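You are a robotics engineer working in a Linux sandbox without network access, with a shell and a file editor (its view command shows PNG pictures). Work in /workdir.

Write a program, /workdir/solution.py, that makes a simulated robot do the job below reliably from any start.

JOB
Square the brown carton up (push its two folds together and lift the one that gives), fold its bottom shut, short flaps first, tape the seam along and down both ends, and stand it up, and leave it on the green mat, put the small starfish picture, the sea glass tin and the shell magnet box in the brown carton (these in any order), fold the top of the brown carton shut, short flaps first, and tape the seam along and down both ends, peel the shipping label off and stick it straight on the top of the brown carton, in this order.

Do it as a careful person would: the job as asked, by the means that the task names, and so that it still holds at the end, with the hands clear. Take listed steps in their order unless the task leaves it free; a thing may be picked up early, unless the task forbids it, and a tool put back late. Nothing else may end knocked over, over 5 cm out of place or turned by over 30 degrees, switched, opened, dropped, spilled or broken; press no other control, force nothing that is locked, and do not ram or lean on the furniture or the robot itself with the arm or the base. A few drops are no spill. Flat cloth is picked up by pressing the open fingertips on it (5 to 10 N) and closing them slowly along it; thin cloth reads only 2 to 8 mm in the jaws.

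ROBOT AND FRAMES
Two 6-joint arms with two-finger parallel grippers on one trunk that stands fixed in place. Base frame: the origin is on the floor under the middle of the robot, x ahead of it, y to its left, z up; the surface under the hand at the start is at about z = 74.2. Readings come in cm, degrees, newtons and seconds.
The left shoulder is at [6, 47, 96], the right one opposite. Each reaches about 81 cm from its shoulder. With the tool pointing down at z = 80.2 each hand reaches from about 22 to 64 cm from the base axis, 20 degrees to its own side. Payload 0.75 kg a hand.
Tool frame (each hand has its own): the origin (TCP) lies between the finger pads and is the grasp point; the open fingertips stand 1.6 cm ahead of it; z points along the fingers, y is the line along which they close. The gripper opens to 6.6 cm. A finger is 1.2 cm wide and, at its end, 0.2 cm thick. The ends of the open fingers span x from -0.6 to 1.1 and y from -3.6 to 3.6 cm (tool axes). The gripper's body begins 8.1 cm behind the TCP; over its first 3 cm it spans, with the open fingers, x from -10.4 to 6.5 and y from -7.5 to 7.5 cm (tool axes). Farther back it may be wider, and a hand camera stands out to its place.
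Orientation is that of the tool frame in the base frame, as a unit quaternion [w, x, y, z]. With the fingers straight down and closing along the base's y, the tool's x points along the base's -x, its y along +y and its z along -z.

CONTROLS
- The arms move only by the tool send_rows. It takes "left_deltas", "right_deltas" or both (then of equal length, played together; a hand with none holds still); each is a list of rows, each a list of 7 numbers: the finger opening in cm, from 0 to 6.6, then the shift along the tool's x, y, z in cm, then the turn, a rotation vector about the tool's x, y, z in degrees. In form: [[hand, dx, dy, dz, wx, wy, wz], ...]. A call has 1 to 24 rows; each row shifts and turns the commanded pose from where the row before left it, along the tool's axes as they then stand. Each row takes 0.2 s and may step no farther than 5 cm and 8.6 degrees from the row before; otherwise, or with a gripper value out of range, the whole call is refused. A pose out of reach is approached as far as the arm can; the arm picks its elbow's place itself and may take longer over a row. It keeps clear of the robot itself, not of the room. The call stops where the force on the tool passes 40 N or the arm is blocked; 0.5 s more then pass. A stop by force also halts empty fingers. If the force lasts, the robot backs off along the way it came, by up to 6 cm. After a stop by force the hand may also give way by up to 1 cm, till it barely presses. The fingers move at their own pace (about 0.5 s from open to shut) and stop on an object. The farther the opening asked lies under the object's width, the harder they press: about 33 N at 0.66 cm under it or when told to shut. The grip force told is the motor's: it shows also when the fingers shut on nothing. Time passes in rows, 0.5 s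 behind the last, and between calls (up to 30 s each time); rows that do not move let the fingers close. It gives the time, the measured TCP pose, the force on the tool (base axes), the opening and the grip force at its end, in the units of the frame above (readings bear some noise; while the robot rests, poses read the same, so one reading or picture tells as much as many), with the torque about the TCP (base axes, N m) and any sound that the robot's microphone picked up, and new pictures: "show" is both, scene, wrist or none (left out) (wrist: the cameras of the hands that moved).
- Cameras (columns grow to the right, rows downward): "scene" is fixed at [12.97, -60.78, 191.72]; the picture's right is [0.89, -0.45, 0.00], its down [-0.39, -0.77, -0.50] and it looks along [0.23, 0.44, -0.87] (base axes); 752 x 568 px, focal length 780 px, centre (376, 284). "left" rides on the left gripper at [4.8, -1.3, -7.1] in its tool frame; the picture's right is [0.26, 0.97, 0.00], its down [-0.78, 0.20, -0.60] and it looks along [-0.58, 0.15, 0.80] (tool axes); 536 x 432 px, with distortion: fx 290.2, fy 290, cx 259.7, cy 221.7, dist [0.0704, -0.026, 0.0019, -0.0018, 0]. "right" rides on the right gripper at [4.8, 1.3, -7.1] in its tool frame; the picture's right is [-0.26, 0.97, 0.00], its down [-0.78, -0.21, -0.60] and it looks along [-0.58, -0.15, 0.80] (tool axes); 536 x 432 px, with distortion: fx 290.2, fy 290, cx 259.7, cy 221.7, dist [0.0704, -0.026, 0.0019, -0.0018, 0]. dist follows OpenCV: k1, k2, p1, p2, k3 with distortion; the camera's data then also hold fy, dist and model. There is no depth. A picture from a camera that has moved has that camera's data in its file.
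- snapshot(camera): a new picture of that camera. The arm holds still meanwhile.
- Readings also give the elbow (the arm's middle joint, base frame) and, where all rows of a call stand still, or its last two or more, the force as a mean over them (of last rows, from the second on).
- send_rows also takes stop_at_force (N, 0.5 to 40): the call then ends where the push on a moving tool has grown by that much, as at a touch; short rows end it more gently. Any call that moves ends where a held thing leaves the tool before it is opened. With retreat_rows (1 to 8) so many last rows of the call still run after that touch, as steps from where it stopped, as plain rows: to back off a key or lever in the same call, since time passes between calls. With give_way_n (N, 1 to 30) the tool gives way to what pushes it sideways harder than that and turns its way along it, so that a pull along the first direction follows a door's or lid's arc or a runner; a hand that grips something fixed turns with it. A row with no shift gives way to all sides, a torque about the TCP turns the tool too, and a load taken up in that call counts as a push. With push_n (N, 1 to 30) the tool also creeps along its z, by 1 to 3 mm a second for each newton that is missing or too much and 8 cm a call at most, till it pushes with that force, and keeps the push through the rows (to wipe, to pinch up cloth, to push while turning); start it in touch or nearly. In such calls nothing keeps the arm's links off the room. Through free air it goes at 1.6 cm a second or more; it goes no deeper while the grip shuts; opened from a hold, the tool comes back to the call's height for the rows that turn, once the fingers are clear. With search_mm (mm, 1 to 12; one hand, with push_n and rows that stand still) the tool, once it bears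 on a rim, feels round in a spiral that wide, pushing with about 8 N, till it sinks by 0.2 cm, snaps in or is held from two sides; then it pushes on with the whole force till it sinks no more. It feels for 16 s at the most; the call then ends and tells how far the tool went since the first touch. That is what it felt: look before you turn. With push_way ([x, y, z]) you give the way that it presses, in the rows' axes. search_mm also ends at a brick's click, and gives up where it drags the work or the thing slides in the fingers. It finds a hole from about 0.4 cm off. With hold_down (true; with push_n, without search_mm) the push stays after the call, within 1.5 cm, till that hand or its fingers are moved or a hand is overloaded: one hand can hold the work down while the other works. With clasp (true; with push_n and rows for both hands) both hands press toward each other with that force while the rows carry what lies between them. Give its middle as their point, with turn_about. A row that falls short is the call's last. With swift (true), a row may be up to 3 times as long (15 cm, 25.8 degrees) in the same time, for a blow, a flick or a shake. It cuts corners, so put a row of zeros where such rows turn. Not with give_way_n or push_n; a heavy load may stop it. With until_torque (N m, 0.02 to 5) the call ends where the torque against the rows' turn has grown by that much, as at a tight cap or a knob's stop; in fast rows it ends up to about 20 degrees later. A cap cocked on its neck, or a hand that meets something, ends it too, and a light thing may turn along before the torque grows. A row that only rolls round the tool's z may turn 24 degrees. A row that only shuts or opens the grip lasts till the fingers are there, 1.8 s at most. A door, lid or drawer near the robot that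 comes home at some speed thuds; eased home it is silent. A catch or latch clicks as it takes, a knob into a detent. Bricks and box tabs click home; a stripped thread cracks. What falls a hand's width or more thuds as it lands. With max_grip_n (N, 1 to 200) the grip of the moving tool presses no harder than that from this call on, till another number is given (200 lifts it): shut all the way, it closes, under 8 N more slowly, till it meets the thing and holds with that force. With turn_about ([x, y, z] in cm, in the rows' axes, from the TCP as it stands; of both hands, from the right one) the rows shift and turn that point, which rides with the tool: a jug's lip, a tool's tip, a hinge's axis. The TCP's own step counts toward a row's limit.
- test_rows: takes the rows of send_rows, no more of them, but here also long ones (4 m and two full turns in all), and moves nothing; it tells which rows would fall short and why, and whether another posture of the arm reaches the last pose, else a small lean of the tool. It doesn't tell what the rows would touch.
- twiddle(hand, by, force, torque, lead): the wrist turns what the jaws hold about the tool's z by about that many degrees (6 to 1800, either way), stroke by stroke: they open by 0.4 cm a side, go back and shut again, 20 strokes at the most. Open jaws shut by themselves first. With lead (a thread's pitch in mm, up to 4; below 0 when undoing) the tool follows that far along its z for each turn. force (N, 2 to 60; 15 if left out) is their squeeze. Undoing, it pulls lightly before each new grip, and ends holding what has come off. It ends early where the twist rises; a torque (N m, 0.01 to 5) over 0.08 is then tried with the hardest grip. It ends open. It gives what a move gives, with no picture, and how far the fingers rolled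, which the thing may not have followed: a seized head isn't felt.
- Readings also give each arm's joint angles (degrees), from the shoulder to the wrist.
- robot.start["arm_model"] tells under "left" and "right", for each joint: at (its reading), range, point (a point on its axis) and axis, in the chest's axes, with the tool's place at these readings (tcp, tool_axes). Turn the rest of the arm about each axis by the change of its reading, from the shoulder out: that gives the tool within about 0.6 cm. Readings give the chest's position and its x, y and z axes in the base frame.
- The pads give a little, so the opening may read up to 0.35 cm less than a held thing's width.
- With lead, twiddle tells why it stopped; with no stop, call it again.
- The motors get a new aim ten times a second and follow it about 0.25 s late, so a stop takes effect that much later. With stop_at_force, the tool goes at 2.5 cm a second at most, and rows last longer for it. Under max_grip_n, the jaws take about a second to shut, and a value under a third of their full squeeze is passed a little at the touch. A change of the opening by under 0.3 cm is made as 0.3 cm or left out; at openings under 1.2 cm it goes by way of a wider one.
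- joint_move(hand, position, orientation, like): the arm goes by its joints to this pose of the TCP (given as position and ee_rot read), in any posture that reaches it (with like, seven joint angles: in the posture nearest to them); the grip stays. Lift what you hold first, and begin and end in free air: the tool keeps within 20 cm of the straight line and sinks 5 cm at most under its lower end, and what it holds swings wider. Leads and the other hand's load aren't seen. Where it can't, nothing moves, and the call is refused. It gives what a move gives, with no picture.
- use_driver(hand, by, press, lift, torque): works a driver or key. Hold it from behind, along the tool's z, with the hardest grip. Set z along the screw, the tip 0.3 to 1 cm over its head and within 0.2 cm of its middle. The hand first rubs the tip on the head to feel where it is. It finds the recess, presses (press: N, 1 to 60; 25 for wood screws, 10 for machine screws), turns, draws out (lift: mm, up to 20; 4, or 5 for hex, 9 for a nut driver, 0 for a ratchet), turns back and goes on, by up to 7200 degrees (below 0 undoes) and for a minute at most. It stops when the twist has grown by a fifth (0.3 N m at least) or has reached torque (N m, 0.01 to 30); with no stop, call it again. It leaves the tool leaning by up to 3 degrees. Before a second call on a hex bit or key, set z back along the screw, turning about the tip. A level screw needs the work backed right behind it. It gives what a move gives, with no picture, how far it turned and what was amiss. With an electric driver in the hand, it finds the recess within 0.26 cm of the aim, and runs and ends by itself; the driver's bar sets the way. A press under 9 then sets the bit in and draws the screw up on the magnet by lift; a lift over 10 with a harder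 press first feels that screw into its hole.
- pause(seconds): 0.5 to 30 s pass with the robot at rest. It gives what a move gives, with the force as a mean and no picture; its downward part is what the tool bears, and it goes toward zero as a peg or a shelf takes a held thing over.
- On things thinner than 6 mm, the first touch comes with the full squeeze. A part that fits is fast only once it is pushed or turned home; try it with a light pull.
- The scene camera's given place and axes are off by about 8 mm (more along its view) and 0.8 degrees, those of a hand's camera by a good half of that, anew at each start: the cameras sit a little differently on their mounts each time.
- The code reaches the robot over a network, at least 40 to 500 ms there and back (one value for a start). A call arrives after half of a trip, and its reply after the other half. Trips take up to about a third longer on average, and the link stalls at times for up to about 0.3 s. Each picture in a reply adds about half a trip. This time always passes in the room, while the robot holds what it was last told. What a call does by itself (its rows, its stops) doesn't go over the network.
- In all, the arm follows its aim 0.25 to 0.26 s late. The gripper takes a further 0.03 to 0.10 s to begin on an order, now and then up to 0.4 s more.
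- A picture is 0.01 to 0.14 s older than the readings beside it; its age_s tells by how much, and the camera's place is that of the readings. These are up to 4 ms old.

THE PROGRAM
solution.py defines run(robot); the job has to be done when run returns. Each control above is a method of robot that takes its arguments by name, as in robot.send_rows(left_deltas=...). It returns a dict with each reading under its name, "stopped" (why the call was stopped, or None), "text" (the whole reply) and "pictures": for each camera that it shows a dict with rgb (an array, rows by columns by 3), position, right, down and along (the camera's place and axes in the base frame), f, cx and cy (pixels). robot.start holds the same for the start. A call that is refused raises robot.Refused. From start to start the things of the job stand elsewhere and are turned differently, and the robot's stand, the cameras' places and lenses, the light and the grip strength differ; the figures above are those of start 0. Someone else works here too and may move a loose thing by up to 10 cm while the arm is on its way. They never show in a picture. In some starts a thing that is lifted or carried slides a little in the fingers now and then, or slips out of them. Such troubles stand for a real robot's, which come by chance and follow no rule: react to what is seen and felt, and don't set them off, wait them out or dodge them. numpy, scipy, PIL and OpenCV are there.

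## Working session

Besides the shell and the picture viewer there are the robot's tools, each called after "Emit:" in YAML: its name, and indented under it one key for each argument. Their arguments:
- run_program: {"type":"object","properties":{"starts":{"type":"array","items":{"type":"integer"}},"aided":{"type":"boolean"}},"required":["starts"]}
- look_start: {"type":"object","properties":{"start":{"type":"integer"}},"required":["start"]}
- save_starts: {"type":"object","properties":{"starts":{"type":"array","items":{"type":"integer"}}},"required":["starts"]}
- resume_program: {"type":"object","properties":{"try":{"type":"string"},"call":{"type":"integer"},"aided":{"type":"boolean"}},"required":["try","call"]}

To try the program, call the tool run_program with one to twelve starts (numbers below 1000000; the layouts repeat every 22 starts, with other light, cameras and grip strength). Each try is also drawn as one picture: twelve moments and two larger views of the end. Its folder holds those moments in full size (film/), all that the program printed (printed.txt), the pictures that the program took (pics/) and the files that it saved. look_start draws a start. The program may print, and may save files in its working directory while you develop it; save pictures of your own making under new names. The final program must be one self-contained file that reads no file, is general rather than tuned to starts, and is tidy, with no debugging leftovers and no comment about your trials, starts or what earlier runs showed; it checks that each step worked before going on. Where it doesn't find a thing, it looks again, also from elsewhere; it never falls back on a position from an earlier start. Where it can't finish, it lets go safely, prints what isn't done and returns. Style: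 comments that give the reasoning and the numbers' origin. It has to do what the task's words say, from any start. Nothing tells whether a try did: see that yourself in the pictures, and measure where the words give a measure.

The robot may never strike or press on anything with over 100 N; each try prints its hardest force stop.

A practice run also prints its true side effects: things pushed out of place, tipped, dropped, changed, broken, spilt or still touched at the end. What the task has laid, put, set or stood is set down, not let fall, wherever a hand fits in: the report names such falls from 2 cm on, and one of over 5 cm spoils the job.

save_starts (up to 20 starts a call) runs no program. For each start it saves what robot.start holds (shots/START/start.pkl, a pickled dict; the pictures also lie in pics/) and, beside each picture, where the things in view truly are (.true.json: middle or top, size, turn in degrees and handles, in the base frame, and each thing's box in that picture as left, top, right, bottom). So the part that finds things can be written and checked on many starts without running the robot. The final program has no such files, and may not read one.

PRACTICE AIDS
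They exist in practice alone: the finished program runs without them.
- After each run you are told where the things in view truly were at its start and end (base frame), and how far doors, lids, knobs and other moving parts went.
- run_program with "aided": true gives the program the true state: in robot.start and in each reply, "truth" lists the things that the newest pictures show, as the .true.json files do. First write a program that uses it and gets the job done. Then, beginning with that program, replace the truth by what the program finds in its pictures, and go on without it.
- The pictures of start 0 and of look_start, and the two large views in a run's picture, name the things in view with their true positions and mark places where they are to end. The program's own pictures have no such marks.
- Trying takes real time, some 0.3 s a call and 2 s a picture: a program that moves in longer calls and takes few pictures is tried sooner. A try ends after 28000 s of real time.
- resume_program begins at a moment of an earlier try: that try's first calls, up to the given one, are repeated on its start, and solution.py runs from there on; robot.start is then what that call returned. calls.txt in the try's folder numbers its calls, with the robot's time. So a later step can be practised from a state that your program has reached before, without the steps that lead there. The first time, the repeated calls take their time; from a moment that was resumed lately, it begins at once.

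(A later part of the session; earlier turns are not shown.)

```bash
cd /workdir && wc -l src/*.py dev/harness.py dev/y1.py && cat src/h_close.py
```

```text
   122 src/a_geom.py
   420 src/b_arm.py
   138 src/c_view.py
   141 src/d_things.py
   102 src/e_calib.py
   227 src/f_sight.py
   153 src/g_square.py
   382 src/h_close.py
    83 src/i_turn.py
   116 src/j_load.py
   120 src/k_label.py
    88 src/l_job.py
     6 src/z_run.py
   148 dev/harness.py
    28 dev/y1.py
  2274 total
# ----------------------------------------------------------------------------
# Folding an end of the carton shut and taping it.  Poses are in the frame of the
# rim: x along the seam, toward the right arm's end, and z up.
# ----------------------------------------------------------------------------
ROLLER = vec(14.15, -5.1, 76.9)  # in the gun's frame; its radius is 1.2
GUN_GRIP = pose((-3.5, -1.7, 76.6), pointing(X, 0, X))  # at the root of the handle, as near the weight as can be
GUN_ROLL = ((drum(3.6, 0.8, 5.15, (74.6, 79.4)), 2), (drum(3.6, 0.8, 3.5, 79.4), 1))  # the tape and its hub
GUN_BALLS = np.array([(3.9, 0.8, 76.9, 6.3), (*ROLLER, 2.8), (10, -3, 76.9, 3.5)] + [(x, -1.7, 76.9, 2) for x in (-8, -11, -14)])


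def gun_in_hand(seat, swivel):
    """The gun's pose in the tool frame when it is off its seat by so much, and its nose has sunk round the pads."""
    pads = pose(GUN_GRIP[:3, 3] - 0.9 * Z)
    return inv(GUN_GRIP) @ pads @ pose(R=rot(Y, swivel)) @ inv(pads) @ pose(seat)


class Closing(Squaring):
    gun_home = gun_seat = gun_grip = None  # where it lay, how the hand's camera saw it sit, and the tool's pose on it
    gun_astray = False  # it has slipped and is not back yet
    taped = None  # the stance in which the carton was last taped

    def bending_pose(self, carton, hinge, along, way, angle, gap, lean):
        """One fingertip on a flap that is bent this way by this angle, with the other so far before it."""
        radius, tilt = np.interp(angle, (40, 90), (6.1, 4.5)), np.interp(angle, (0, 40, 70, 110), (3, 8, 20, 12))
        tip = hinge - 0.4 * Z + radius * (Z * cos(angle) + way * sin(angle)) + 0.3 * (Z * sin(angle) - way * cos(angle))
        # Leaning along the crease, the hand's body stays clear of the other flaps.
        R = axes(pointing(way, tilt, along)[:, 2] - along * np.tan(np.radians(lean)), x=along)
        return carton.rim @ tip_at(tip + gap / 2 * (way * cos(tilt) + Z * sin(tilt)), R)

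    def short_flap_pose(self, carton, arm, angle, gap=0.0):
        along = vec(cos(carton.skew), sin(carton.skew), 0) * arm.side
        # The near camera has to dip in between the long flaps before the hand leans to lift the far one over them.
        lean = np.interp(angle, (105, 140), (10, 21))
        return self.bending_pose(carton, -arm.side * HALF_LONG * X - 2.3 * along, along, np.cross(along, Z), angle, gap, lean)

    def from_both_sides(self, force):
        """A force of the left hand, in the carton's axes, and its mirror image for the right hand."""
        return {arm: self.carton.frame[:3, :3] @ (vec(arm.side, arm.side, 1) * force) for arm in self.arms}

    def pinch_and_bend(self, pose_for, way, goal):
        """Pinch two opposite flaps, pull the carton square and to the goal by them, and bend them to 75 degrees."""
        def paths_for(carton):
            states = [(0, CARD), (11, 0.7), (22, 1), (32, 1.4), (42, 1.7), (46, 3.2), (60, 3.2), (75, 3.2)]
            pinch = {arm: pose_for(carton, arm, 0, CARD) for arm in self.arms}
            return {arm: [shifted(pinch[arm], 4.5 * Z), pinch[arm]] + [pose_for(goal, arm, *state) for state in states]
                    for arm in self.arms}

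        paths = self.reach_for_carton(paths_for, 4.5)
        self.go({arm: path[1] for arm, path in paths.items()}, 1)
        self.settle(*self.arms)
        self.set_grip(0, *self.arms, max_grip_n=8)
        self.go({arm: path[2] for arm, path in paths.items()}, 1, 2)
        self.carton = goal
        # The hands stay upright, so the fingers have to part as the flaps lean over between them.
        for grip, part, ahead, down in ((0, np.s_[3:5], 3, 1), (1.4, np.s_[5:7], 4, 2), (3.2, np.s_[7:], 1, 5)):
            self.left.grip = self.right.grip = grip
            self.go({arm: path[part] for arm, path in paths.items()}, 0.6, push=self.from_both_sides(way * ahead - Z * down))

    def dwell(self):
        self.take(self.robot.pause(seconds=15))  # a crease gives way slowly

    def crease(self, pose_for, way, most):
        """Bend two flaps on from about 75 degrees and let them go: they spring back by about 55 degrees."""
        def bend(angles, step, force):
            self.go({arm: [pose_for(self.carton, arm, angle) for angle in angles] for arm in self.arms}, step,
                    push=self.from_both_sides(force))

        self.left.grip = self.right.grip = 0
        bend((85, 95), 0.6, -5 * Z)
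        bend(np.linspace(95, most, 6)[1:], 0.5, 6.5 * (way * cos(most) - Z * sin(most)))
        self.settle(*self.arms, within=1.2)
        self.dwell()
        bend(np.linspace(most, most - 105, 11)[1:], 1, 0 * Z)
        self.go({arm: shifted(arm.aim, out) for arm, out in self.from_both_sides(4.5 * Z - 1.5 * way).items()})

    def fold_short_flaps(self):
        """The long flaps would jam on short ones that do not rest near 90.  Folded in, these also keep the carton square."""
        def paths_for(carton):
            angles = np.linspace(min(*carton.flaps[:2], 60) - 20, 80, 8)
            paths = {arm: [self.short_flap_pose(carton, arm, angle) for angle in angles] for arm in self.arms}
            return {arm: [shifted(path[0], 4.5 * Z)] + path for arm, path in paths.items()}

        if max(self.carton.flaps[:2]) < 30:
            goal = self.taping_place(self.carton.stance).but(flaps=(40, 40, *self.carton.flaps[2:]))
            self.pinch_and_bend(self.short_flap_pose, X, goal)
        else:
            self.go({arm: path[1:] for arm, path in self.reach_for_carton(paths_for, 0).items()}, 0.7)
        self.crease(self.short_flap_pose, X, 146)
        self.carton = self.carton.but(flaps=(85, 85, *self.carton.flaps[2:]))

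    def long_flap_pose(self, carton, arm, angle):
        inward = -arm.side * Y
        back = np.interp(angle, (-75, -15), (2.5, 0.5))  # the edge of a spread flap rides on the finger's shank
        tip = -inward * HALF_SHORT + 5.5 * (Z * cos(angle) + inward * sin(angle)) + back * (Z * sin(angle) - inward * cos(angle))
        # Each arm comes aslant from its own end.  Flatter fingers would lift the carton by its spread flaps.
        slant, least = (60, 45) if arm is self.left else (30, 27)
        tilt = np.interp(angle, (-20, 20, 90), (least, 45, 40))
        return carton.rim @ tip_at(tip, pointing(rot(Z, slant) @ inward, tilt, -arm.side * Z))

    def fold_long_flaps(self):
        """Both at once, so that the pushes cancel.  False if they jam on a short flap."""
        def paths_for(carton):
            first = min(carton.flaps[2:])
            angles = np.maximum((first, first * 0.67 + 7, first * 0.33 + 14, 22, 35, 50, 65, 78, 90), first - 5)
            paths = {arm: [self.long_flap_pose(carton, arm, angle) for angle in angles] for arm in self.arms}
            return {arm: [shifted(path[0], 3.5 * arm.side * carton.frame[:3, 1])] + path for arm, path in paths.items()}

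        paths = self.reach_for_carton(paths_for, 0)
        for part in (np.s_[1:3], np.s_[3:6]):
            self.go({arm: path[part] for arm, path in paths.items()}, 0.5, push=self.from_both_sides((0, -4, -1.5)))
        for force in (4, 4, 7, 7, 10, 10, 13, 13, None):
            if (self.right.lag() - self.left.lag()) @ self.carton.frame[:3, 1] < 1.2:
                break
            if force is None:
                self.go({arm: path[4::-1] for arm, path in paths.items()}, 1, push=self.from_both_sides((0, 0, 0)))
                return False
            self.press(self.from_both_sides((0, -force, -0.3 * force)), 20)
        self.go({arm: path[6:] for arm, path in paths.items()}, 0.5, push=self.from_both_sides((0, 0, -5)))
        self.carton = self.carton.but(flaps=(90,) * 4)
        return True

    def fold_shut(self):
        """Ends with the left hand holding both long flaps down, one fingertip on each."""
        left, right = self.arms
        for _ in range(3):
            if max(self.carton.flaps[2:]) < 25:
                self.fold_short_flaps()
            if self.fold_long_flaps():
                break
        else:
            raise Trouble("the flaps jam")
        self.press({right: -7 * Z})
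        self.find_carton()
        rim = self.carton.rim
        self.go({left: shifted(left.aim, rim[:3, :3] @ vec(0, 3, 9))}, 1.5, push={left: 0 * Z})
        # Its flap has sprung up to 40 degrees; the outer fingertip takes it down again.
        path = [rim @ tip_at(vec(-7.5, y, z), pointing(X, 45, -Z)) for y, z in ((1.2, 8), (1.2, 3), (0.3, 1.5), (0, 0.4))]
        left.grip = 6.6
        self.go({left: path[0]})
        self.settle(left)
        self.go({left: path[1]}, 0.7)
        # 20 N, at a friction of 0.3, keep the carton from sliding under the roller and the tape's pull.
        self.go({left: path[2:]}, 0.4, push={left: -20 * Z})
        self.go({right: shifted(right.aim, rim[:3, :3] @ vec(0, -4, 5))}, 1.5, push={right: 0 * Z})

    def hold_gun(self, swivel):
        """The handle is 2.2 cm thick and the gun weighs 4 N, which draw it out of the pads by some 3 mm."""
        gun = gun_in_hand(0.3 * X, swivel)
        self.gun_grip = inv(gun)
        balls = np.column_stack([place(gun, GUN_BALLS[:, :3]), GUN_BALLS[:, 3]])
        self.right.carry(1.5, balls, 4.0, place(gun, (2, -0.5, 76.9)), place(gun, ROLLER))

    def gun_path(self, home):
        """Tool poses to look at the gun, to reach it, and to raise it.

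        Lifted flat, the gun swivels in the fingers, so it is rolled on to its edge with its nose on the table.
        The hand begins with 11 degrees of that roll, which keeps the forearm off the end of its turn.
        """
        def rolled(point, roll, dip=0):
            return home @ pose(point, rot(Y, dip) @ rot(X, roll)) @ pose(-point)

        # The camera sees nothing beyond its own side of the hand, so the hand looks from a tipped pose.
        look = rolled(GUN_GRIP[:3, 3], 30) @ pose((-2, -1.7, 91), pointing(X, 28, X))
        reach = [rolled(GUN_GRIP[:3, 3], 11) @ GUN_GRIP @ pose(-back * Z) for back in (6, 0)]
        nose = vec(ROLLER[0], ROLLER[1] - 1.2, TABLE)
        options = [[look] + reach + [shifted(rolled(nose, roll, dip), lift * Z) @ GUN_GRIP
                                     for roll, dip, lift in ((25, 1, 0), (most, 3, 0), (most, 5, 9))] for most in (60, 52, 45, 38)]
        return max(options, key=lambda path: min(self.right.posture(path)[1], 5))

    def grip_handle(self, path):
        """Go in from one pose to the other and shut the hand on the gun's handle.  False if it is not there."""
        right = self.right
        self.go({right: path[0]}, 1.5)
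        self.settle(right)
        if not self.creep(right, path[1]):
            return False
        self.settle(right)
        self.set_grip(0, right, max_grip_n=200)
        return 1.6 < right.width < 2.7

    def release_handle(self):
        self.right.carry()
        self.set_grip(5, self.right)
        self.go({self.right: self.right.aim @ pose(-7 * Z)}, 1.5)

    def take_gun(self):
        self.bring_gun_home()
        for _ in range(3):
            path = self.reach_for(self.right, GUN, self.gun_path, 5)
            if self.grip_handle(path[1:3]):
                self.gun_home = self.places.pop(GUN)
                self.hold_gun(0)
                self.go({self.right: path[3:5]}, 1.2, 5)
                # With its nose on the table the gun has not swivelled yet: later pictures are compared with this one.
                self.gun_seat = self.fit_gun((0, 0, 0, 1), (0.5, 0.2, 0.5, 0.001))[0][:3]
                self.go({self.right: path[5]}, 1.2, 5)
                return self.hold_gun(5)  # its nose sinks by about that much as it comes up
            self.release_handle()
        raise Trouble("the tape gun could not be gripped")

    def note_gun_slipped(self):
        self.gun_astray, self.places[GUN] = True, pose((*place(self.right.read, 4 * Z)[:2], 0))
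        self.set_grip(5, self.right)

    def bring_gun_home(self):
        """After a slip: find the gun and slide it back to where it lay."""
        right = self.right

        def path(turn, pitch, lean):
            R = rot(X, lean) @ pointing(X, pitch, rot(Z, turn) @ X)
            here, home = (M @ pose(GUN_GRIP[:3, 3], R) for M in (self.places[GUN], self.gun_home))
            return [here @ pose(-back * Z) for back in (6, 0)] + [shifted(blend(here, home, t), 0.3 * Z) for t in (0.1, 0.5, 1)]

        for _ in range(4):
            if self.gun_astray:
                self.survey(right, [GUN])
                self.gun_astray = steps_between(self.places[GUN], self.gun_home, 2, 8) > 1
            if not self.gun_astray:
                return
            boxes = self.things(but=GUN) + self.carton.boxes()
            slants = sorted(((pitch, lean) for pitch in (5, -15, 25, -35, 45) for lean in (0, 12, -12)), key=norm)
            best = right.roomiest([path(turn, *slant) for slant in slants for turn in (0, 180)], boxes, 1)
            self.approach({right: best}, 5)
            if self.grip_handle(best[:2]):
                self.go({right: best[2:]}, 1, 4)
                self.places[GUN] = self.gun_home
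            self.release_handle()
        raise Trouble("the tape gun could not be brought back to its place")

    def fit_gun(self, start, spread):
        """Fit the seat and the swivel of gun_in_hand() to the roll of tape in the hand's own picture."""
        view = self.look(self.right)

        def parts(p):
            return [(place(self.right.read @ gun_in_hand(p[:3], p[3]), corners), number) for corners, number in GUN_ROLL]

        return view.match([ramp(view.blueness - view.redness, 0.1, 0.25), view.card], parts, start, spread, (16, 8, 4))

    def gun_sits_well(self):
        """The gun may swivel in the fingers on its way, and 5 degrees of that, unknown, keep the tape from sticking."""
        (*_, swivel), agreement = self.fit_gun((*self.gun_seat, 8), (0.001, 0.001, 0.001, 15))
        if agreement > 0.7:
            self.hold_gun(swivel)
        return agreement > 0.88 and abs(swivel) < 16 and abs(self.gun_seat[0]) < 1.2

    def put_gun_back(self):
        right = self.right
        path = self.gun_path(self.gun_home)
        down = [P @ inv(GUN_GRIP) @ self.gun_grip for P in path[:1:-1]]
        try:
            self.approach({right: down}, 0)
            self.go({right: down[1:]}, 1, 5)
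            self.release_handle()
            self.places[GUN] = self.gun_home
        except Slipped:
            self.note_gun_slipped()

    def gun_pose(self, x, z, lean):
        """The tool's pose for the roller at x, z over the seam, and the gun leaning toward +x by so much."""
        R = rot(Y, lean) @ np.column_stack([-Z, X, -Y])
        return self.carton.rim @ pose(vec(x, 0, z) - R @ ROLLER, R) @ self.gun_grip

    def tape_seam(self):
        """Tape sticks only where the roller bears on it: up one end, along the top and down the other end.

        About 1 N m twists the gun in the fingers, so it leans the way that the roller is pushed.
        """
        left, right = self.arms
        end, top = HALF_LONG + CARD + 1.2, CARD / 2 + 1.2  # of the roller's axis
        low = -4.2  # each strip goes nearly half way down, short of the other's end
        way = ((7, 6, 30), (17, 4, 45), (end, low, 48), (end, 0, 60), (0, top, 15), (-end, top, -30), (-end, low, -60), (-26, -2, 10))
        self.approach({right: [self.gun_pose(*p) for p in way]}, 0)
        if not self.gun_sits_well():
            return
        self.go({right: self.gun_pose(*way[1])})
        self.find_carton()

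        def roll(points, push, step=0.45):
            push = self.carton.rim[:3, :3] @ vec(push[0], 0, push[1])
            self.go({right: [self.gun_pose(*p) for p in points]}, step, 4, push={right: push})
            if right.width > 2.6:  # the handle twists the fingers apart
                raise Trouble("the roller has caught")

        def find_wall(way):
            if not self.feel(right, way * self.carton.rim[:3, 0], 4):
                raise Trouble("the roller did not meet the carton")
            return place(inv(self.carton.rim) @ right.aim, right.point)[0]

        def height():
            return place(inv(self.carton.rim) @ right.read, right.point)[2]

        roll([(end + 2.3, low, 45)], (0, 0), 1)
        self.settle(right)
        x, self.heard = find_wall(-1), ""
        for force in (6.5, 8.5, 10):
            roll([(x, low, 45)], (-force, 0))
            roll([(x, low + 1, 47)], (-force, 2))  # the tape pulls back with about 3 N as it comes off the roll
            roll([(x, -0.3, 55)], (-force, 3))
            if "rip" in self.heard:
                break
            roll([(x + 1, -1, 55), (x + 1, low, 45)], (0, 0))
        else:
            return roll([(x + 3, low, 45), way[1]], (0, 0), 1)
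        roll([(x, 0.5, 55)], (-5, 3))
        for rise in (0.6, 1.2, 1.8):  # a roller that is at all low catches on the flaps' ends
            roll([(x - 0.2, top + rise + max(0, right.lag()[2]), 50)], (-3, 3))
            roll([(x - 2, top + rise, 30)], (-3, 1))
            if right.lag() @ self.carton.rim[:3, 0] > -0.5:
                break
        roll([(x - 2.5, top, 20)], (-3, -7))
        roll([(x - 5, top, 20)], (-3, -7))
        roll([(0, top, 15)], (-3, -7))
        self.press({right: -6 * Z})
        top = height()

        # Half the seam is enough to keep the flaps shut.  The left hand makes way, and holds beside the tape.
        rim = self.carton.rim
        side = [rim @ tip_at(vec(x, y, z), pointing(unit((1, -1, 0)), 45, -Z)) for x, y, z in ((-6, 9, 7), (0, 5.5, 4), (0, 5.5, 0.4))]
        self.let_up(left)
        self.go({left: [shifted(left.aim, 2 * Z), shifted(left.aim, rim[:3, :3] @ vec(-4, 0, 6))]}, 1)
        left.grip = 0
        self.go({left: side[:2]})
        self.settle(left)
        self.go({left: side[2]}, 0.7)
        self.press({left: -16 * Z})
        self.find_carton()

        roll([(-5, top, 10), (1.7 - end, top, -15)], (-3, -7))
        for beyond in (0, 0.5, 1, 1.5):
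            if height() > top - 0.6:
                roll([(0.3 - end - beyond, top - 0.5, -40)], (-1, -4))
        roll([(-end - 1.2, -0.6, -60)], (0, 0))
        x = find_wall(1)
        roll([(x, -0.8, -60)], (6, -1))
        roll([(x, low - 0.5, -60)], (6, -3))
        # Drawn away, the gun cuts the tape.  It swings about the hand, as the shoulder could not lift it farther out.
        for away, rise, lean in ((1, -0.6, -30), (6.5, -0.3, -12), (9, 0.3, -3), (11, 1, 5), (14, 3, 10)):
            if away < 10 or not self.heard.endswith("snap"):
                roll([(x - away, low + rise, lean)], (0, 0), 0.7)
        if not self.heard.endswith("snap"):
            raise Trouble("the tape was not cut")
        self.taped = self.carton.stance
        self.let_up(left)
        self.go({right: [self.gun_pose(x - 9, 1, 5), self.gun_pose(x - 4, 7, 10)], left: side[1::-1]}, 1)
        self.travel(right, self.gun_pose(*way[0]))
        self.gun_sits_well()

    def tape_up(self):
        for _ in range(5):
            try:
                self.take_gun()
                self.tape_seam()
                self.put_gun_back()
            except Slipped:
                self.note_gun_slipped()
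            if self.taped == self.carton.stance:
                return self.bring_gun_home()
        raise Trouble("the tape could not be got to stick")

    def end_is_bare(self, arm):
        """Look at the end wall on an arm's side: tape is redder than the card beside it by 0.5 in log colour."""
        wall = shifted(self.carton.rim, -arm.side * (HALF_LONG + CARD) * self.carton.rim[:3, 0])
        inward = self.carton.turn + (0 if arm is self.left else 180)
        view = self.look_from(arm, place(wall, -2 * Z), 24, (50, 40, 60), inward + vec(0, -20, 20, -40, 40))
        self.park(arm)
        if view is None:
            return False
        middle, beside = (view.sample(view.redness - view.blueness, place(wall, slab([0], ys, (-1.5, -2, -2.5, -3)))[None])
                          for ys in ((-1, -0.5, 0, 0.5, 1), (-6, -5, -4.5, 4.5, 5, 6)))
        return np.median(middle) < np.median(beside) + 0.15

    def close_end(self):
        if self.taped != self.carton.stance:
            self.fold_shut()
            self.tape_up()
        self.park(self.right, self.left)
        self.find_carton()
        if any(self.end_is_bare(arm) for arm in self.arms):
            self.taped = None
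            raise Trouble("the tape does not reach down both ends")
```

```bash
cd /workdir && cat src/l_job.py src/z_run.py src/b_arm.py
```

```text
# ----------------------------------------------------------------------------
# The job.
# ----------------------------------------------------------------------------
class Job(Labelling):
    def get_ready(self):
        for arm in self.arms:
            self.anchor(arm)
        self.find_mat()
        self.calibrate(5)

    def find_things(self):
        for arm, kinds in ((self.left, ITEMS + (LABEL,)), (self.right, (GUN,))):
            self.survey(arm, kinds)
            self.park(arm)

    def clear_up(self):
        self.bring_gun_home()
        self.park(self.right, self.left)

    def steps(self):
        return [("find the mat and the carton", self.get_ready),
                ("find the tape gun, the label and the three things", self.find_things),
                ("square the carton up", self.square_up),
                ("stand it with its bottom up", self.stand_on_top_flaps),
                ("calibrate on the part of the mat that it has freed", lambda: self.calibrate(9)),
                ("fold and tape its bottom", self.close_end),
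                ("stand it up on the mat", self.turn_over),
                ("spread its long flaps", self.spread_long_flaps),
                ("put the three things in", self.load),
                ("fold and tape its top", self.close_end),
                ("peel the label off", self.peel_label),
                ("stick the label on", self.lay_label),
                ("smooth the label down", self.smooth_label),
                ("leave the tape gun in its place", self.clear_up)]

    def draw_back(self, arm):
        """Out of touch: back along the fingers, or with the gun up and away from the carton, as far as the range allows."""
        away = unit((arm.aim[:3, 3] - self.carton.frame[:3, 3]) * (1, 1, 0)) if self.carton else 0 * Z
        ways = [Z + away / 2, Z] if arm.weight else [-arm.aim[:3, 2], Z - arm.aim[:3, 2], Z]
        for far in (7, 4):
            for way in ways:
                path = [arm.aim, shifted(arm.aim, far * unit(way))]
                if arm.leads_into(path):
                    return self.go({arm: path[1]}, 1)

    def back_off(self):
        """After a mishap: end all pushes, put down what is held and take the hands out of the way."""
        for arm in self.arms:
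            arm.push = 0 * Z
            self.anchor(arm)
        for arm in self.arms:
            if not len(arm.load):
                arm.carry()
                self.set_grip(max(arm.grip, 2), arm)
            if np.abs(arm.q - PARK).max() > 5:
                self.draw_back(arm)
        if self.right.weight:
            self.put_gun_back()
        if self.item:
            self.put_item_back()
        self.park(self.right, self.left)

    def take_stock(self):
        """Find the carton again, with its flaps wherever the step that was broken off has left them."""
        if self.carton is None:
            return
        if self.carton.stance == "lying":
            self.find_carton(self.carton, self.carton.squared(4), self.carton.squared(SPRUNG), skew=20)
            return
        sprung = [self.carton.but(flaps=(85, 85, 45, 45))] if min(self.carton.flaps[:2]) > 80 else []
        self.find_carton(self.carton, *sprung, skew=5, flaps=(0.1, 0.1, 20, 20))

    def attempt(self, name, step):
        """Do a step, with two more tries from a clean state.  False if it stays undone."""
        for tries in range(4):
            try:
                if tries:
                    self.back_off()
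                    if tries == 3:
                        break
                    self.take_stock()
                step()
                return True
            except Exception as trouble:  # whatever it is, the hands must not be left pressing or holding
                print("Trouble on the way to %s: %s." % (name, trouble))
        return False


def run(robot):
    job = Job(robot)
    steps = job.steps()
    while steps and job.attempt(*steps[0]):
        del steps[0]
    print("Not done: %s." % "; ".join(name for name, _ in steps) if steps else "The parcel is packed, taped and labelled.")
# ----------------------------------------------------------------------------
# The arms: kinematics, collision model and a planner for moves in free air.
# Link lengths and ranges are those of robot.start["arm_model"].
# ----------------------------------------------------------------------------
TABLE = 74.0
LINKS = (((0, 0, 0), Z), ((0, 0, 0), Y), ((6, 0, 30), Y), ((0, 0, 20), Z), ((0, 0, 10), Y), ((0, 0, 10.5), Z))
LOW, HIGH = vec(-175, -104, 2, -175, -105, -175), vec(175, 70, 178, 175, 126, 175)
SLACK = -2.5  # a path may pass a limit by so many degrees; the hand then stays up to 2 cm off it
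SWEEP = vec(1, 1, 0.8, 0.35, 0.4, 0.25)  # about the cm that the hand sweeps for a degree of each joint
GIVE = vec(0.33, 0.2, 0.22, 0.6, 0.3, 2.5)  # degrees that each joint yields to a N m (lag against torque read)
TIP = vec(0.25, 0, 1.6)  # middle of the fingertips, tool frame
PLINTH = (pose((-10, 0, 70)), vec(26, 70, 14))  # the robot's own platform


PARK = vec(-60, -15, 125, 0, 55, 0)  # beside the table, out of the scene camera's way


def tip_at(p, R):
    return pose(p - R @ TIP, R)


def pointing(toward, tilt, x):
    """Tool axes with the fingers tipped from straight down toward a level direction, and the camera's side at x."""
    return axes(toward * sin(tilt) - Z * cos(tilt), x=x)


class Arm:
    def __init__(self, name):
        self.name = name
        self.side = 1 if name == "left" else -1
        self.shoulder = vec(6, 47 * self.side, 96)
        self.signs = vec(-1, 1, 1, -1, 1, -1) if name == "left" else np.ones(6)
        self.camera = pose((4.8, -1.26 * self.side, -7.14),
                           axes((-0.577, 0.153 * self.side, 0.802), x=vec(0.256 * self.side, 0.967, 0)))
        self.adjust(np.zeros(16))
        self.q = self.q_read = self.read = self.motors = self.told = self.sent = self.force = None
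        self.width = self.grip = 6.6
        self.lean, self.trim = np.zeros(6), np.zeros(6)  # see command()
        self.push = np.zeros(3)  # force to exert, base axes
        self.carry()

    def carry(self, least=-1.0, balls=(), weight=0.0, balance=TIP, point=TIP):
        """Say what the hand holds (tool frame): the opening under which it is lost, its shape as balls
        (x, y, z, radius), its weight and where that acts, and the point that works on other things.
        """
        self.least, self.load = least, np.reshape(balls, (-1, 4))
        self.weight, self.balance, self.point = weight, balance, point

    def adjust(self, errors):
        """Take on the calibration: what the joints' zeros, the shoulder and the camera's seat are off by."""
        self.zero = errors[:6]
        self.base = pose(self.shoulder + errors[6:9], rot_exp((*errors[9:11], 0)))
        self.mount = pose(errors[11:14], rot_exp((*errors[14:], 0))) @ self.camera

    def take_reading(self, reply):
        w, x, y, z = reply[self.name + "_ee_rot"]
        self.told = pose(reply[self.name + "_position"], Rotation.from_quat([x, y, z, w]).as_matrix())
        self.motors = np.delete(np.array(reply[self.name + "_joint angles"], float), 2)  # the third never turns
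        self.q_read = self.motors + self.zero
        self.read = self.fk(self.q_read)
        self.force = np.array(reply[self.name + "_wrist_force"], float)
        self.width = reply[self.name + "_gripper_width"]

    @property
    def aim(self):
        return self.fk(self.q)

    def frames(self, Q):
        """Origins and axes of the six joints and of the tool, for each row of joint angles."""
        A = np.radians(np.atleast_2d(Q) * self.signs)
        p, R, out = np.tile(self.base[:3, 3], (len(A), 1)), np.tile(self.base[:3, :3], (len(A), 1, 1)), []
        for k, (offset, axis) in enumerate(LINKS):
            p = p + R @ vec(*offset)
            R = R @ Rotation.from_rotvec(A[:, k:k + 1] * axis).as_matrix()
            out.append((p, R))
        return out + [(p + 9.5 * R[:, :, 2], R)]

    def fk(self, q):
        p, R = self.frames(q)[-1]
        return pose(p[0], R[0])

    def ik(self, M):
        """Both elbow-up solutions (wrist flipped or not), and the reach that is left over."""
        M = inv(self.base) @ M
        w = M[:3, 3] - 20 * M[:3, 2]
        upper, fore, kink = np.hypot(6, 30), 30.0, heading((30, 6))
        d = np.clip(norm(w), 5, upper + fore - 1e-3)
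        waist = heading(w)
        bend = np.degrees(np.arccos((d * d - upper ** 2 - fore ** 2) / (2 * upper * fore)))
        lift = np.degrees(np.arccos((d * d + upper ** 2 - fore ** 2) / (2 * upper * d)))
        shoulder, elbow = heading((w[2], norm(w[:2]))) - lift - kink, bend + kink
        W = (rot(Z, waist) @ rot(Y, shoulder + elbow)).T @ M[:3, :3]
        a, b, c = heading(W[:2, 2]), np.degrees(np.arccos(np.clip(W[2, 2], -1, 1))), heading((-W[2, 0], W[2, 1]))
        wrists = ((a, b, c), (wrap(a + 180), -b, wrap(c + 180)))
        return [vec(waist, shoulder, elbow, *t) * self.signs for t in wrists], upper + fore - norm(w)

    def lag(self):
        """How far the working point is short of its aim."""
        return place(self.aim, self.point) - place(self.read, self.point)

    def reaching(self, point):
        """The easiest pose with the fingertips at a point: tipped away from the shoulder, short of a straight wrist."""
        away = (point - self.shoulder) * (1, 1, 0)
        return tip_at(point, pointing(unit(away), np.interp(norm(away), (32, 54), (3, 25)), -away))

    def follow(self, q, path):
        """Joint angles along the path, from q on, and their least margin to a limit in degrees."""
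        Q, margin = [], np.inf
        for M in path:
            options, spare = self.ik(M)
            q = min((q + wrap(s - q) for s in options), key=lambda s: np.abs(s - q).sum())
            margin = min(margin, (q - self.zero - LOW).min(), (HIGH - q + self.zero).min(), 5 * spare)
            Q.append(q)
        return np.clip(Q, LOW + self.zero + 1, HIGH + self.zero - 1), margin

    def leads_into(self, path):
        """Whether the hand is at the start of a path, in a posture that keeps all of it in range."""
        near = steps_between(self.aim, path[0], 3, 12) == 1
        return near and self.follow(self.q, densify([[self.aim] + path], 1, 3)[0])[1] >= SLACK

    def posture(self, path):
        """Joint angles along a path in the wrist posture that keeps all of it in range, and their margin."""
        dense = [path[0]] + densify([path], 3, 6)[0]
        options = [self.follow(q, dense) for q in self.ik(path[0])[0]]
        return max(options, key=lambda o: 100 * min(o[1], 8) - np.abs((o[0][0] - self.q) * SWEEP).sum())

    def room(self, path, boxes):
        """The least room in cm to obstacles, to joint limits and to a straight wrist; the fingers may touch the table."""
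        Q, margin = self.posture(path)
        return min(margin / 4, np.abs(Q[:, 4]).min() / 7, self.clearance(Q, boxes, fingers=False).min())

    def roomiest(self, paths, boxes, enough):
        """The first path that has room enough, or else the one with the most."""
        rooms = []
        for path in paths:
            rooms.append(self.room(path, boxes))
            if rooms[-1] >= enough:
                break
        return paths[int(np.argmax(rooms))]

    def command(self, q):
        """The pose to send so that the joints come to rest at q.

        Each joint stays behind its command by its friction, on the side that it last moved to, and
        the shoulder also sags with the arm's weight.  The figures are a fit to the joint readings
        after free moves; uncorrected they come to 2 cm at full reach.  trim holds the remainder.
        """
        self.lean = np.clip(self.lean + (q - self.q) / 0.2, -1, 1)
        self.q = q
        f = self.frames(q)
        out = [(f[k][0][0] - self.shoulder) @ f[0][1][0, :, 0] for k in (2, 4, 6)]
        weight = vec(0.091, 0.1, 0.042) @ out  # N m at the shoulder, from elbow, wrist and tool
        friction = vec(0.12, 0.52 + 0.055 * weight, 0.36, 0.18, 0.2, 0.2)
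        sag = vec(0, 0.145 * weight - 0.45, 0.1, 0, 0, 0)
        at = f[6][0][0] + np.array([self.point, self.balance]) @ f[6][1][0].T
        forces = np.array([self.push, self.weight * Z])
        torque = [(R[0] @ axis) @ np.cross(at - p[0], forces).sum(0) / 100 for (p, R), (_, axis) in zip(f, LINKS)]
        motors = q - self.zero + self.lean * friction - sag + self.trim + GIVE * self.signs * torque
        return pose(self.shoulder) @ inv(self.base) @ self.fk(motors)

    def balls(self, Q):
        """Centres and radii of balls that cover fingers, gripper, cameras, load and links."""
        w = self.grip / 2
        hand = [(x, s * (w + y), z, r) for s in (-1, 1)
                for x, y, z, r in ((0.25, 0.2, 1, 0.7), (0, 0.7, -1.5, 1.2), (0, 1.3, -5, 2))]
        hand += [(0, y, -10.3, 2.6) for y in (-5, 0, 5)]
        hand += [(-7.6, 0, -10.6, 3.2), (-4, 0, -12, 2.5), (4.8, 0, -8.8, 2.4), (0, 0, -14.5, 3.6), (0, 0, -20, 4)]
        hand = np.vstack([hand, self.load])
        f = self.frames(Q)
        centres, radii = [f[6][0][:, None] + np.einsum("nij,kj->nki", f[6][1], hand[:, :3])], list(hand[:, 3])
        for a, b, shares, r in ((2, 4, (0, 0.2, 0.4, 0.6, 0.8), 4), (1, 2, (0.4, 0.7), 5)):
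            centres.append(np.stack([f[a][0] * (1 - t) + f[b][0] * t for t in shares], 1))
            radii += [r] * len(shares)
        return np.concatenate(centres, 1), np.array(radii)

    def shape(self):
        """Corners of convex parts that cover the arm as it stands: the two fingers first."""
        f = [pose(p[0], R[0]) for p, R in self.frames(self.q_read)]
        fingers = [np.vstack([block(f[6] @ pose((0.25, s * (self.width / 2 + 0.15), 1.5)), (1.0, 0.4, 0.3)),
                              block(f[6] @ pose((0, s * (self.width / 2 + 1.5), -6)), (2.8, 2.0, 0.1))]) for s in (-1, 1)]
        hand = [block(f[6] @ pose((x, 0, z)), half) for x, z, half in
                ((0, -9.5, (3.5, 8, 3.5)), (-2, -11.5, (9.5, 3.5, 4)), (0, -18, (4, 4.5, 6)))]
        return fingers + hand + [np.vstack([block(f[a], 4.5), block(f[b], 5.5)]) for a, b in ((4, 2), (2, 1))]

    def clearance(self, Q, boxes, other=None, fingers=True):
        """Free space round the arm for each row of joint angles; boxes are (pose, half sizes)."""
        P, r = self.balls(Q)
        free = (P[..., 2] - TABLE - r)[:, 0 if fingers else 6:].min(1)
        base = (pose(self.shoulder - Z * 6), vec(9, 9, 10))
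        for M, half in [PLINTH, base] + boxes:
            e = np.abs((P - M[:3, 3]) @ M[:3, :3]) - half
            gaps = norm(np.maximum(e, 0), axis=-1) + np.minimum(e.max(-1), 0) - r
            free = np.minimum(free, gaps[:, :-2 if M is base[0] else None].min(1))  # the upper arm sits on the base
        # From about 0.15 N m on, a load swivels between the fingers: that counts as an obstacle too.
        twist = np.cross(self.balance, self.frames(Q)[-1][1][:, 2])[:, 1] * self.weight
        free = np.minimum(free, 15 - np.abs(twist))
        if other:
            C, s = other.balls(other.q_read)
            free = np.minimum(free, (norm(P[:, :, None] - C[0], axis=-1) - r[:, None] - s).min((1, 2)) - 1.5)
        return free


def joint_line(corners, step):
    out = [corners[0][None]]
    for a, b in zip(corners, corners[1:]):
        out.append(np.linspace(a, b, int(np.abs((b - a) * SWEEP).sum() / step) + 2)[1:])
    return np.vstack(out)


def plan(start, goal, clearance, margin=3.0):
    """Corners of a short joint path that keeps the margin, except close to its two ends."""
    ends, rng = clearance(np.array([start, goal])), np.random.default_rng(0)

    def keeps_clear(Q):
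        allowed = [c - 0.3 + 0.12 * np.abs((Q - q) * SWEEP).sum(1) for c, q in zip(ends, (start, goal))]
        return clearance(Q) >= np.minimum(margin, np.minimum(*allowed))

    for spread in (0, 6, 12, 24, 48):  # up to two corners, ever farther from the straight line and mostly above it
        aside = rng.normal(size=(150 if spread else 1, 6)) / np.sqrt(SWEEP) - (0, 1, 0, 0, 0, 0)
        vias = np.clip(np.linspace(start, goal, len(aside)) + spread * aside, LOW + 8, HIGH - 8)
        nodes = np.vstack([start, goal, vias[keeps_clear(vias)]])
        is_free = functools.cache(lambda a, b: keeps_clear(joint_line(nodes[[a, b]], 3)).all())
        lengths = norm((nodes[:, None] - nodes) * SWEEP, axis=-1)
        lengths += 3 * (lengths > 0)  # what a corner costs
        for index in np.argsort(lengths[0][:, None] + lengths + lengths[1], axis=None):
            a, b = divmod(int(index), len(nodes))
            if is_free(0, a) and is_free(b, 1) and is_free(a, b):
                return list(nodes[list(dict.fromkeys((0, a, b, 1)))])
    raise Trouble("no free way for the arm")


class Mover:
    """Moves both arms to poses in the base frame."""

    def __init__(self, robot):
        self.robot = robot
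        self.left, self.right = self.arms = Arm("left"), Arm("right")
        self.heard = ""  # the sounds since a step last cleared this
        self.take(robot.start)
        for arm in self.arms:
            arm.q = arm.q_read

    def take(self, reply):
        self.reply = reply
        self.heard += "".join(line for line in reply.get("text", "").splitlines() if line.startswith("heard"))
        for arm in self.arms:
            arm.take_reading(reply)

    def other(self, arm):
        return self.left if arm is self.right else self.right

    def obstacles(self):
        return []

    def jump(self, arm, q):
        """Go straight to joint angles, by the joints.  False if the robot refuses that."""
        sent = arm.command(q)
        x, y, z, w = Rotation.from_matrix(sent[:3, :3]).as_quat().tolist()
        try:
            self.take(self.robot.joint_move(hand=arm.name, position=sent[:3, 3].tolist(), orientation=[w, x, y, z],
                                            like=np.insert(q - arm.zero, 2, 0).tolist()))
        except self.robot.Refused:
            return False
        arm.sent = sent
        return True

    def anchor(self, arm):
        """Rows are relative, so the commanded pose has to be known: a joint move in place sets it."""
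        arm.trim, arm.sent = np.zeros(6), arm.told
        self.jump(arm, arm.q_read)

    def play(self, tracks, push=None, **options):
        """Play joint paths of equal length, {arm: rows of joint angles}; push ramps to {arm: force}."""
        arms, done, count = list(tracks), 0, len(next(iter(tracks.values())))
        ramps = {arm: np.linspace(arm.push, force, count + 1)[1:] for arm, force in (push or {}).items()}
        while done < count:
            rows, index = {arm: [] for arm in arms}, []
            for k in range(done, count):
                if len(index) > 21:  # a call takes 24 rows, and a step may have to be split in three
                    break
                for arm, ramp in ramps.items():
                    arm.push = ramp[k]
                split = densify([[arm.sent, arm.command(tracks[arm][k])] for arm in arms], 4.9, 8.4)
                for arm, poses in zip(arms, split):
                    for M in poses:
                        D, arm.sent = inv(arm.sent) @ M, M
                        rows[arm].append([float(arm.grip), *D[:3, 3].tolist(), *rot_log(D[:3, :3]).tolist()])
                index += [k] * len(split[0])
            self.take(self.robot.send_rows(**{arm.name + "_deltas": rows[arm] for arm in arms}, **options))
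            done, stopped = index[-1] + 1, self.reply["stopped"]
            if stopped:  # that makes the measured pose the commanded one, also for a hand that was holding still
                for arm in self.arms:
                    arm.q, arm.sent = arm.q_read if arm in arms else arm.q, arm.told
                holding = {arm: arm.push for arm in self.arms if arm not in arms and arm.push.any()}
                if holding and "held thing left" in stopped:
                    self.press(holding)
            for arm in arms:
                if arm.width < arm.least:
                    arm.carry()
                    arm.push = 0 * Z
                    raise Slipped("the %s hand lost its hold" % arm.name)
            if stopped:
                if "held thing left" not in stopped:
                    raise (Shortfall if "blocked" in stopped else Trouble)("the arm was stopped: " + stopped)
                # That stop also comes when card slides out from between open fingers, which does no harm.
                done = int(np.argmin(sum(np.abs((tracks[arm][:done] - arm.q) * SWEEP).sum(1) for arm in arms))) + 1
                done = min(max(done, index[0] + 1), count - 1) if index[0] < count - 1 else count
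            elif "out of reach" in self.reply["text"]:
                goals = {arm: tracks[arm][done - 1] for arm in arms}
                for arm in arms:
                    self.anchor(arm)
                if any(steps_between(arm.read, arm.fk(q), 3, 12) > 1 or np.abs(arm.q - q).max() > 45 for arm, q in goals.items()):
                    raise Shortfall("a pose was out of reach")
                for arm, q in goals.items():
                    arm.q = q

    def go(self, paths, step=2.0, turn=6.0, **options):
        """Straight moves through {arm: pose or list of poses}; step and turn are those of one row."""
        lists = [[arm.aim] + (p if isinstance(p, list) else [p]) for arm, p in paths.items()]
        tracks = {}
        for arm, path in zip(paths, densify(lists, step, turn)):
            tracks[arm], margin = arm.follow(arm.q, path)
            if margin < SLACK:
                raise Trouble("the path is out of the %s arm's range" % arm.name)
        self.play(tracks, **options)

    def nudge(self, arm, d, step=1.0):
        self.go({arm: shifted(arm.aim, d)}, step)

    def settle(self, *arms, within=0.2):
        """In free air: take out what the readings show to be left of the lag."""
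        for _ in range(3):
            off = [arm for arm in arms if norm(arm.read[:3, 3] - arm.aim[:3, 3]) > within]
            if not off:
                break
            for arm in off:
                miss = arm.q - arm.q_read
                arm.trim = np.clip(arm.trim + miss, -3, 3)
                arm.lean = np.clip(arm.lean + miss / 0.4, -1, 1)
            self.play({arm: [arm.q] * 2 for arm in off})

    def press(self, forces, rows=5, **options):
        self.play({arm: np.array([arm.q] * rows) for arm in forces}, forces, **options)

    def feel(self, arm, way, reach):
        """Step along a way till the hand falls behind, and leave the aim at the touch.  False if nothing is there.

        The forces read are mostly friction; 5 mm of lag are about 2 N.
        """
        first, lags = arm.aim, []
        for gone in np.arange(0.8, reach, 0.35):
            self.go({arm: shifted(first, way * gone)}, 0.2)
            lags.append(arm.lag() @ way)
            if lags[-1] > min(lags[-4:]) + 0.5:
                arm.q = arm.follow(arm.q, [shifted(first, way * (gone - lags[-1] + min(lags[-4:])))])[0][0]
                return True
        return False

    def creep(self, arm, goal):
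        """Go to a pose in short steps, each worth about 10 N if it meets something.  False if it does."""
        way = unit(goal[:3, 3] - arm.aim[:3, 3])
        for M in densify([[arm.aim, goal]], 0.6, 3)[0]:
            self.go({arm: M})
            if arm.lag() @ way > 0.7:
                arm.q = arm.q_read
                return False
        return True

    def let_up(self, *arms):
        """End a push before the hands move on, or they would drag what they pressed."""
        self.go({arm: shifted(arm.aim, -0.8 * unit(arm.push)) for arm in arms}, 0.3, push={arm: 0 * Z for arm in arms})

    def set_grip(self, width, *arms, **options):
        for arm in arms:
            arm.grip = width
        self.play({arm: np.array([arm.q] * 3) for arm in arms}, **options)

    def travel(self, arm, goal, then=(), grip=None):
        """Go round all obstacles to joint angles, or to a pose in a posture that suits the poses to come."""
        if goal.ndim == 2:
            (goal, *_), margin = arm.posture([goal] + list(then))
            if margin < SLACK:
                raise Trouble("the path is out of the %s arm's range" % arm.name)
        arm.grip, arm.trim, boxes = arm.grip if grip is None else grip, arm.trim / 2, self.obstacles()
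        for last_try in (False, False, True):
            corners = plan(arm.q, goal, lambda Q: arm.clearance(Q, boxes, self.other(arm)))
            try:
                return self.trace(arm, corners)
            except Shortfall:
                if last_try:
                    raise

    def trace(self, arm, corners):
        """Follow straight lines between joint angles."""
        rows, step = [], 2 if arm.weight > 2 else 3.5  # far out, the shoulder cannot lift a load fast
        for leg in zip(corners, corners[1:]):
            Q = joint_line(leg, 0.6)
            p, R = arm.frames(Q)[-1]
            straight, last = np.nonzero(np.abs(Q[:, 4]) < 12)[0], 0
            for k in range(1, len(Q)):
                if len(straight) and k == straight[0] + 1:  # rows cannot steer a wrist that is nearly straight
                    self.play({arm: rows + [Q[k - 1]]})
                    rows, last = [], straight[-1] if self.jump(arm, Q[straight[-1]]) else k - 1
                if k > last and (k == len(Q) - 1 or np.trace(R[last].T @ R[k + 1]) < 1 + 2 * cos(7.3)
                                 or norm(p[k + 1] - p[last]) > step or np.abs(Q[k + 1] - Q[last]).max() > 9):
                    rows, last = rows + [Q[k]], k
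        self.play({arm: rows or [corners[-1]]})

    def approach(self, paths, grip):
        """Bring the hands to the first poses of {arm: path}."""
        for arm, path in paths.items():
            self.travel(arm, path[0], path[1:], grip)
        self.settle(*paths)

    def park(self, *arms):
        for arm in arms:
            if np.abs(arm.q - PARK).max() > 5:
                self.travel(arm, PARK)
```

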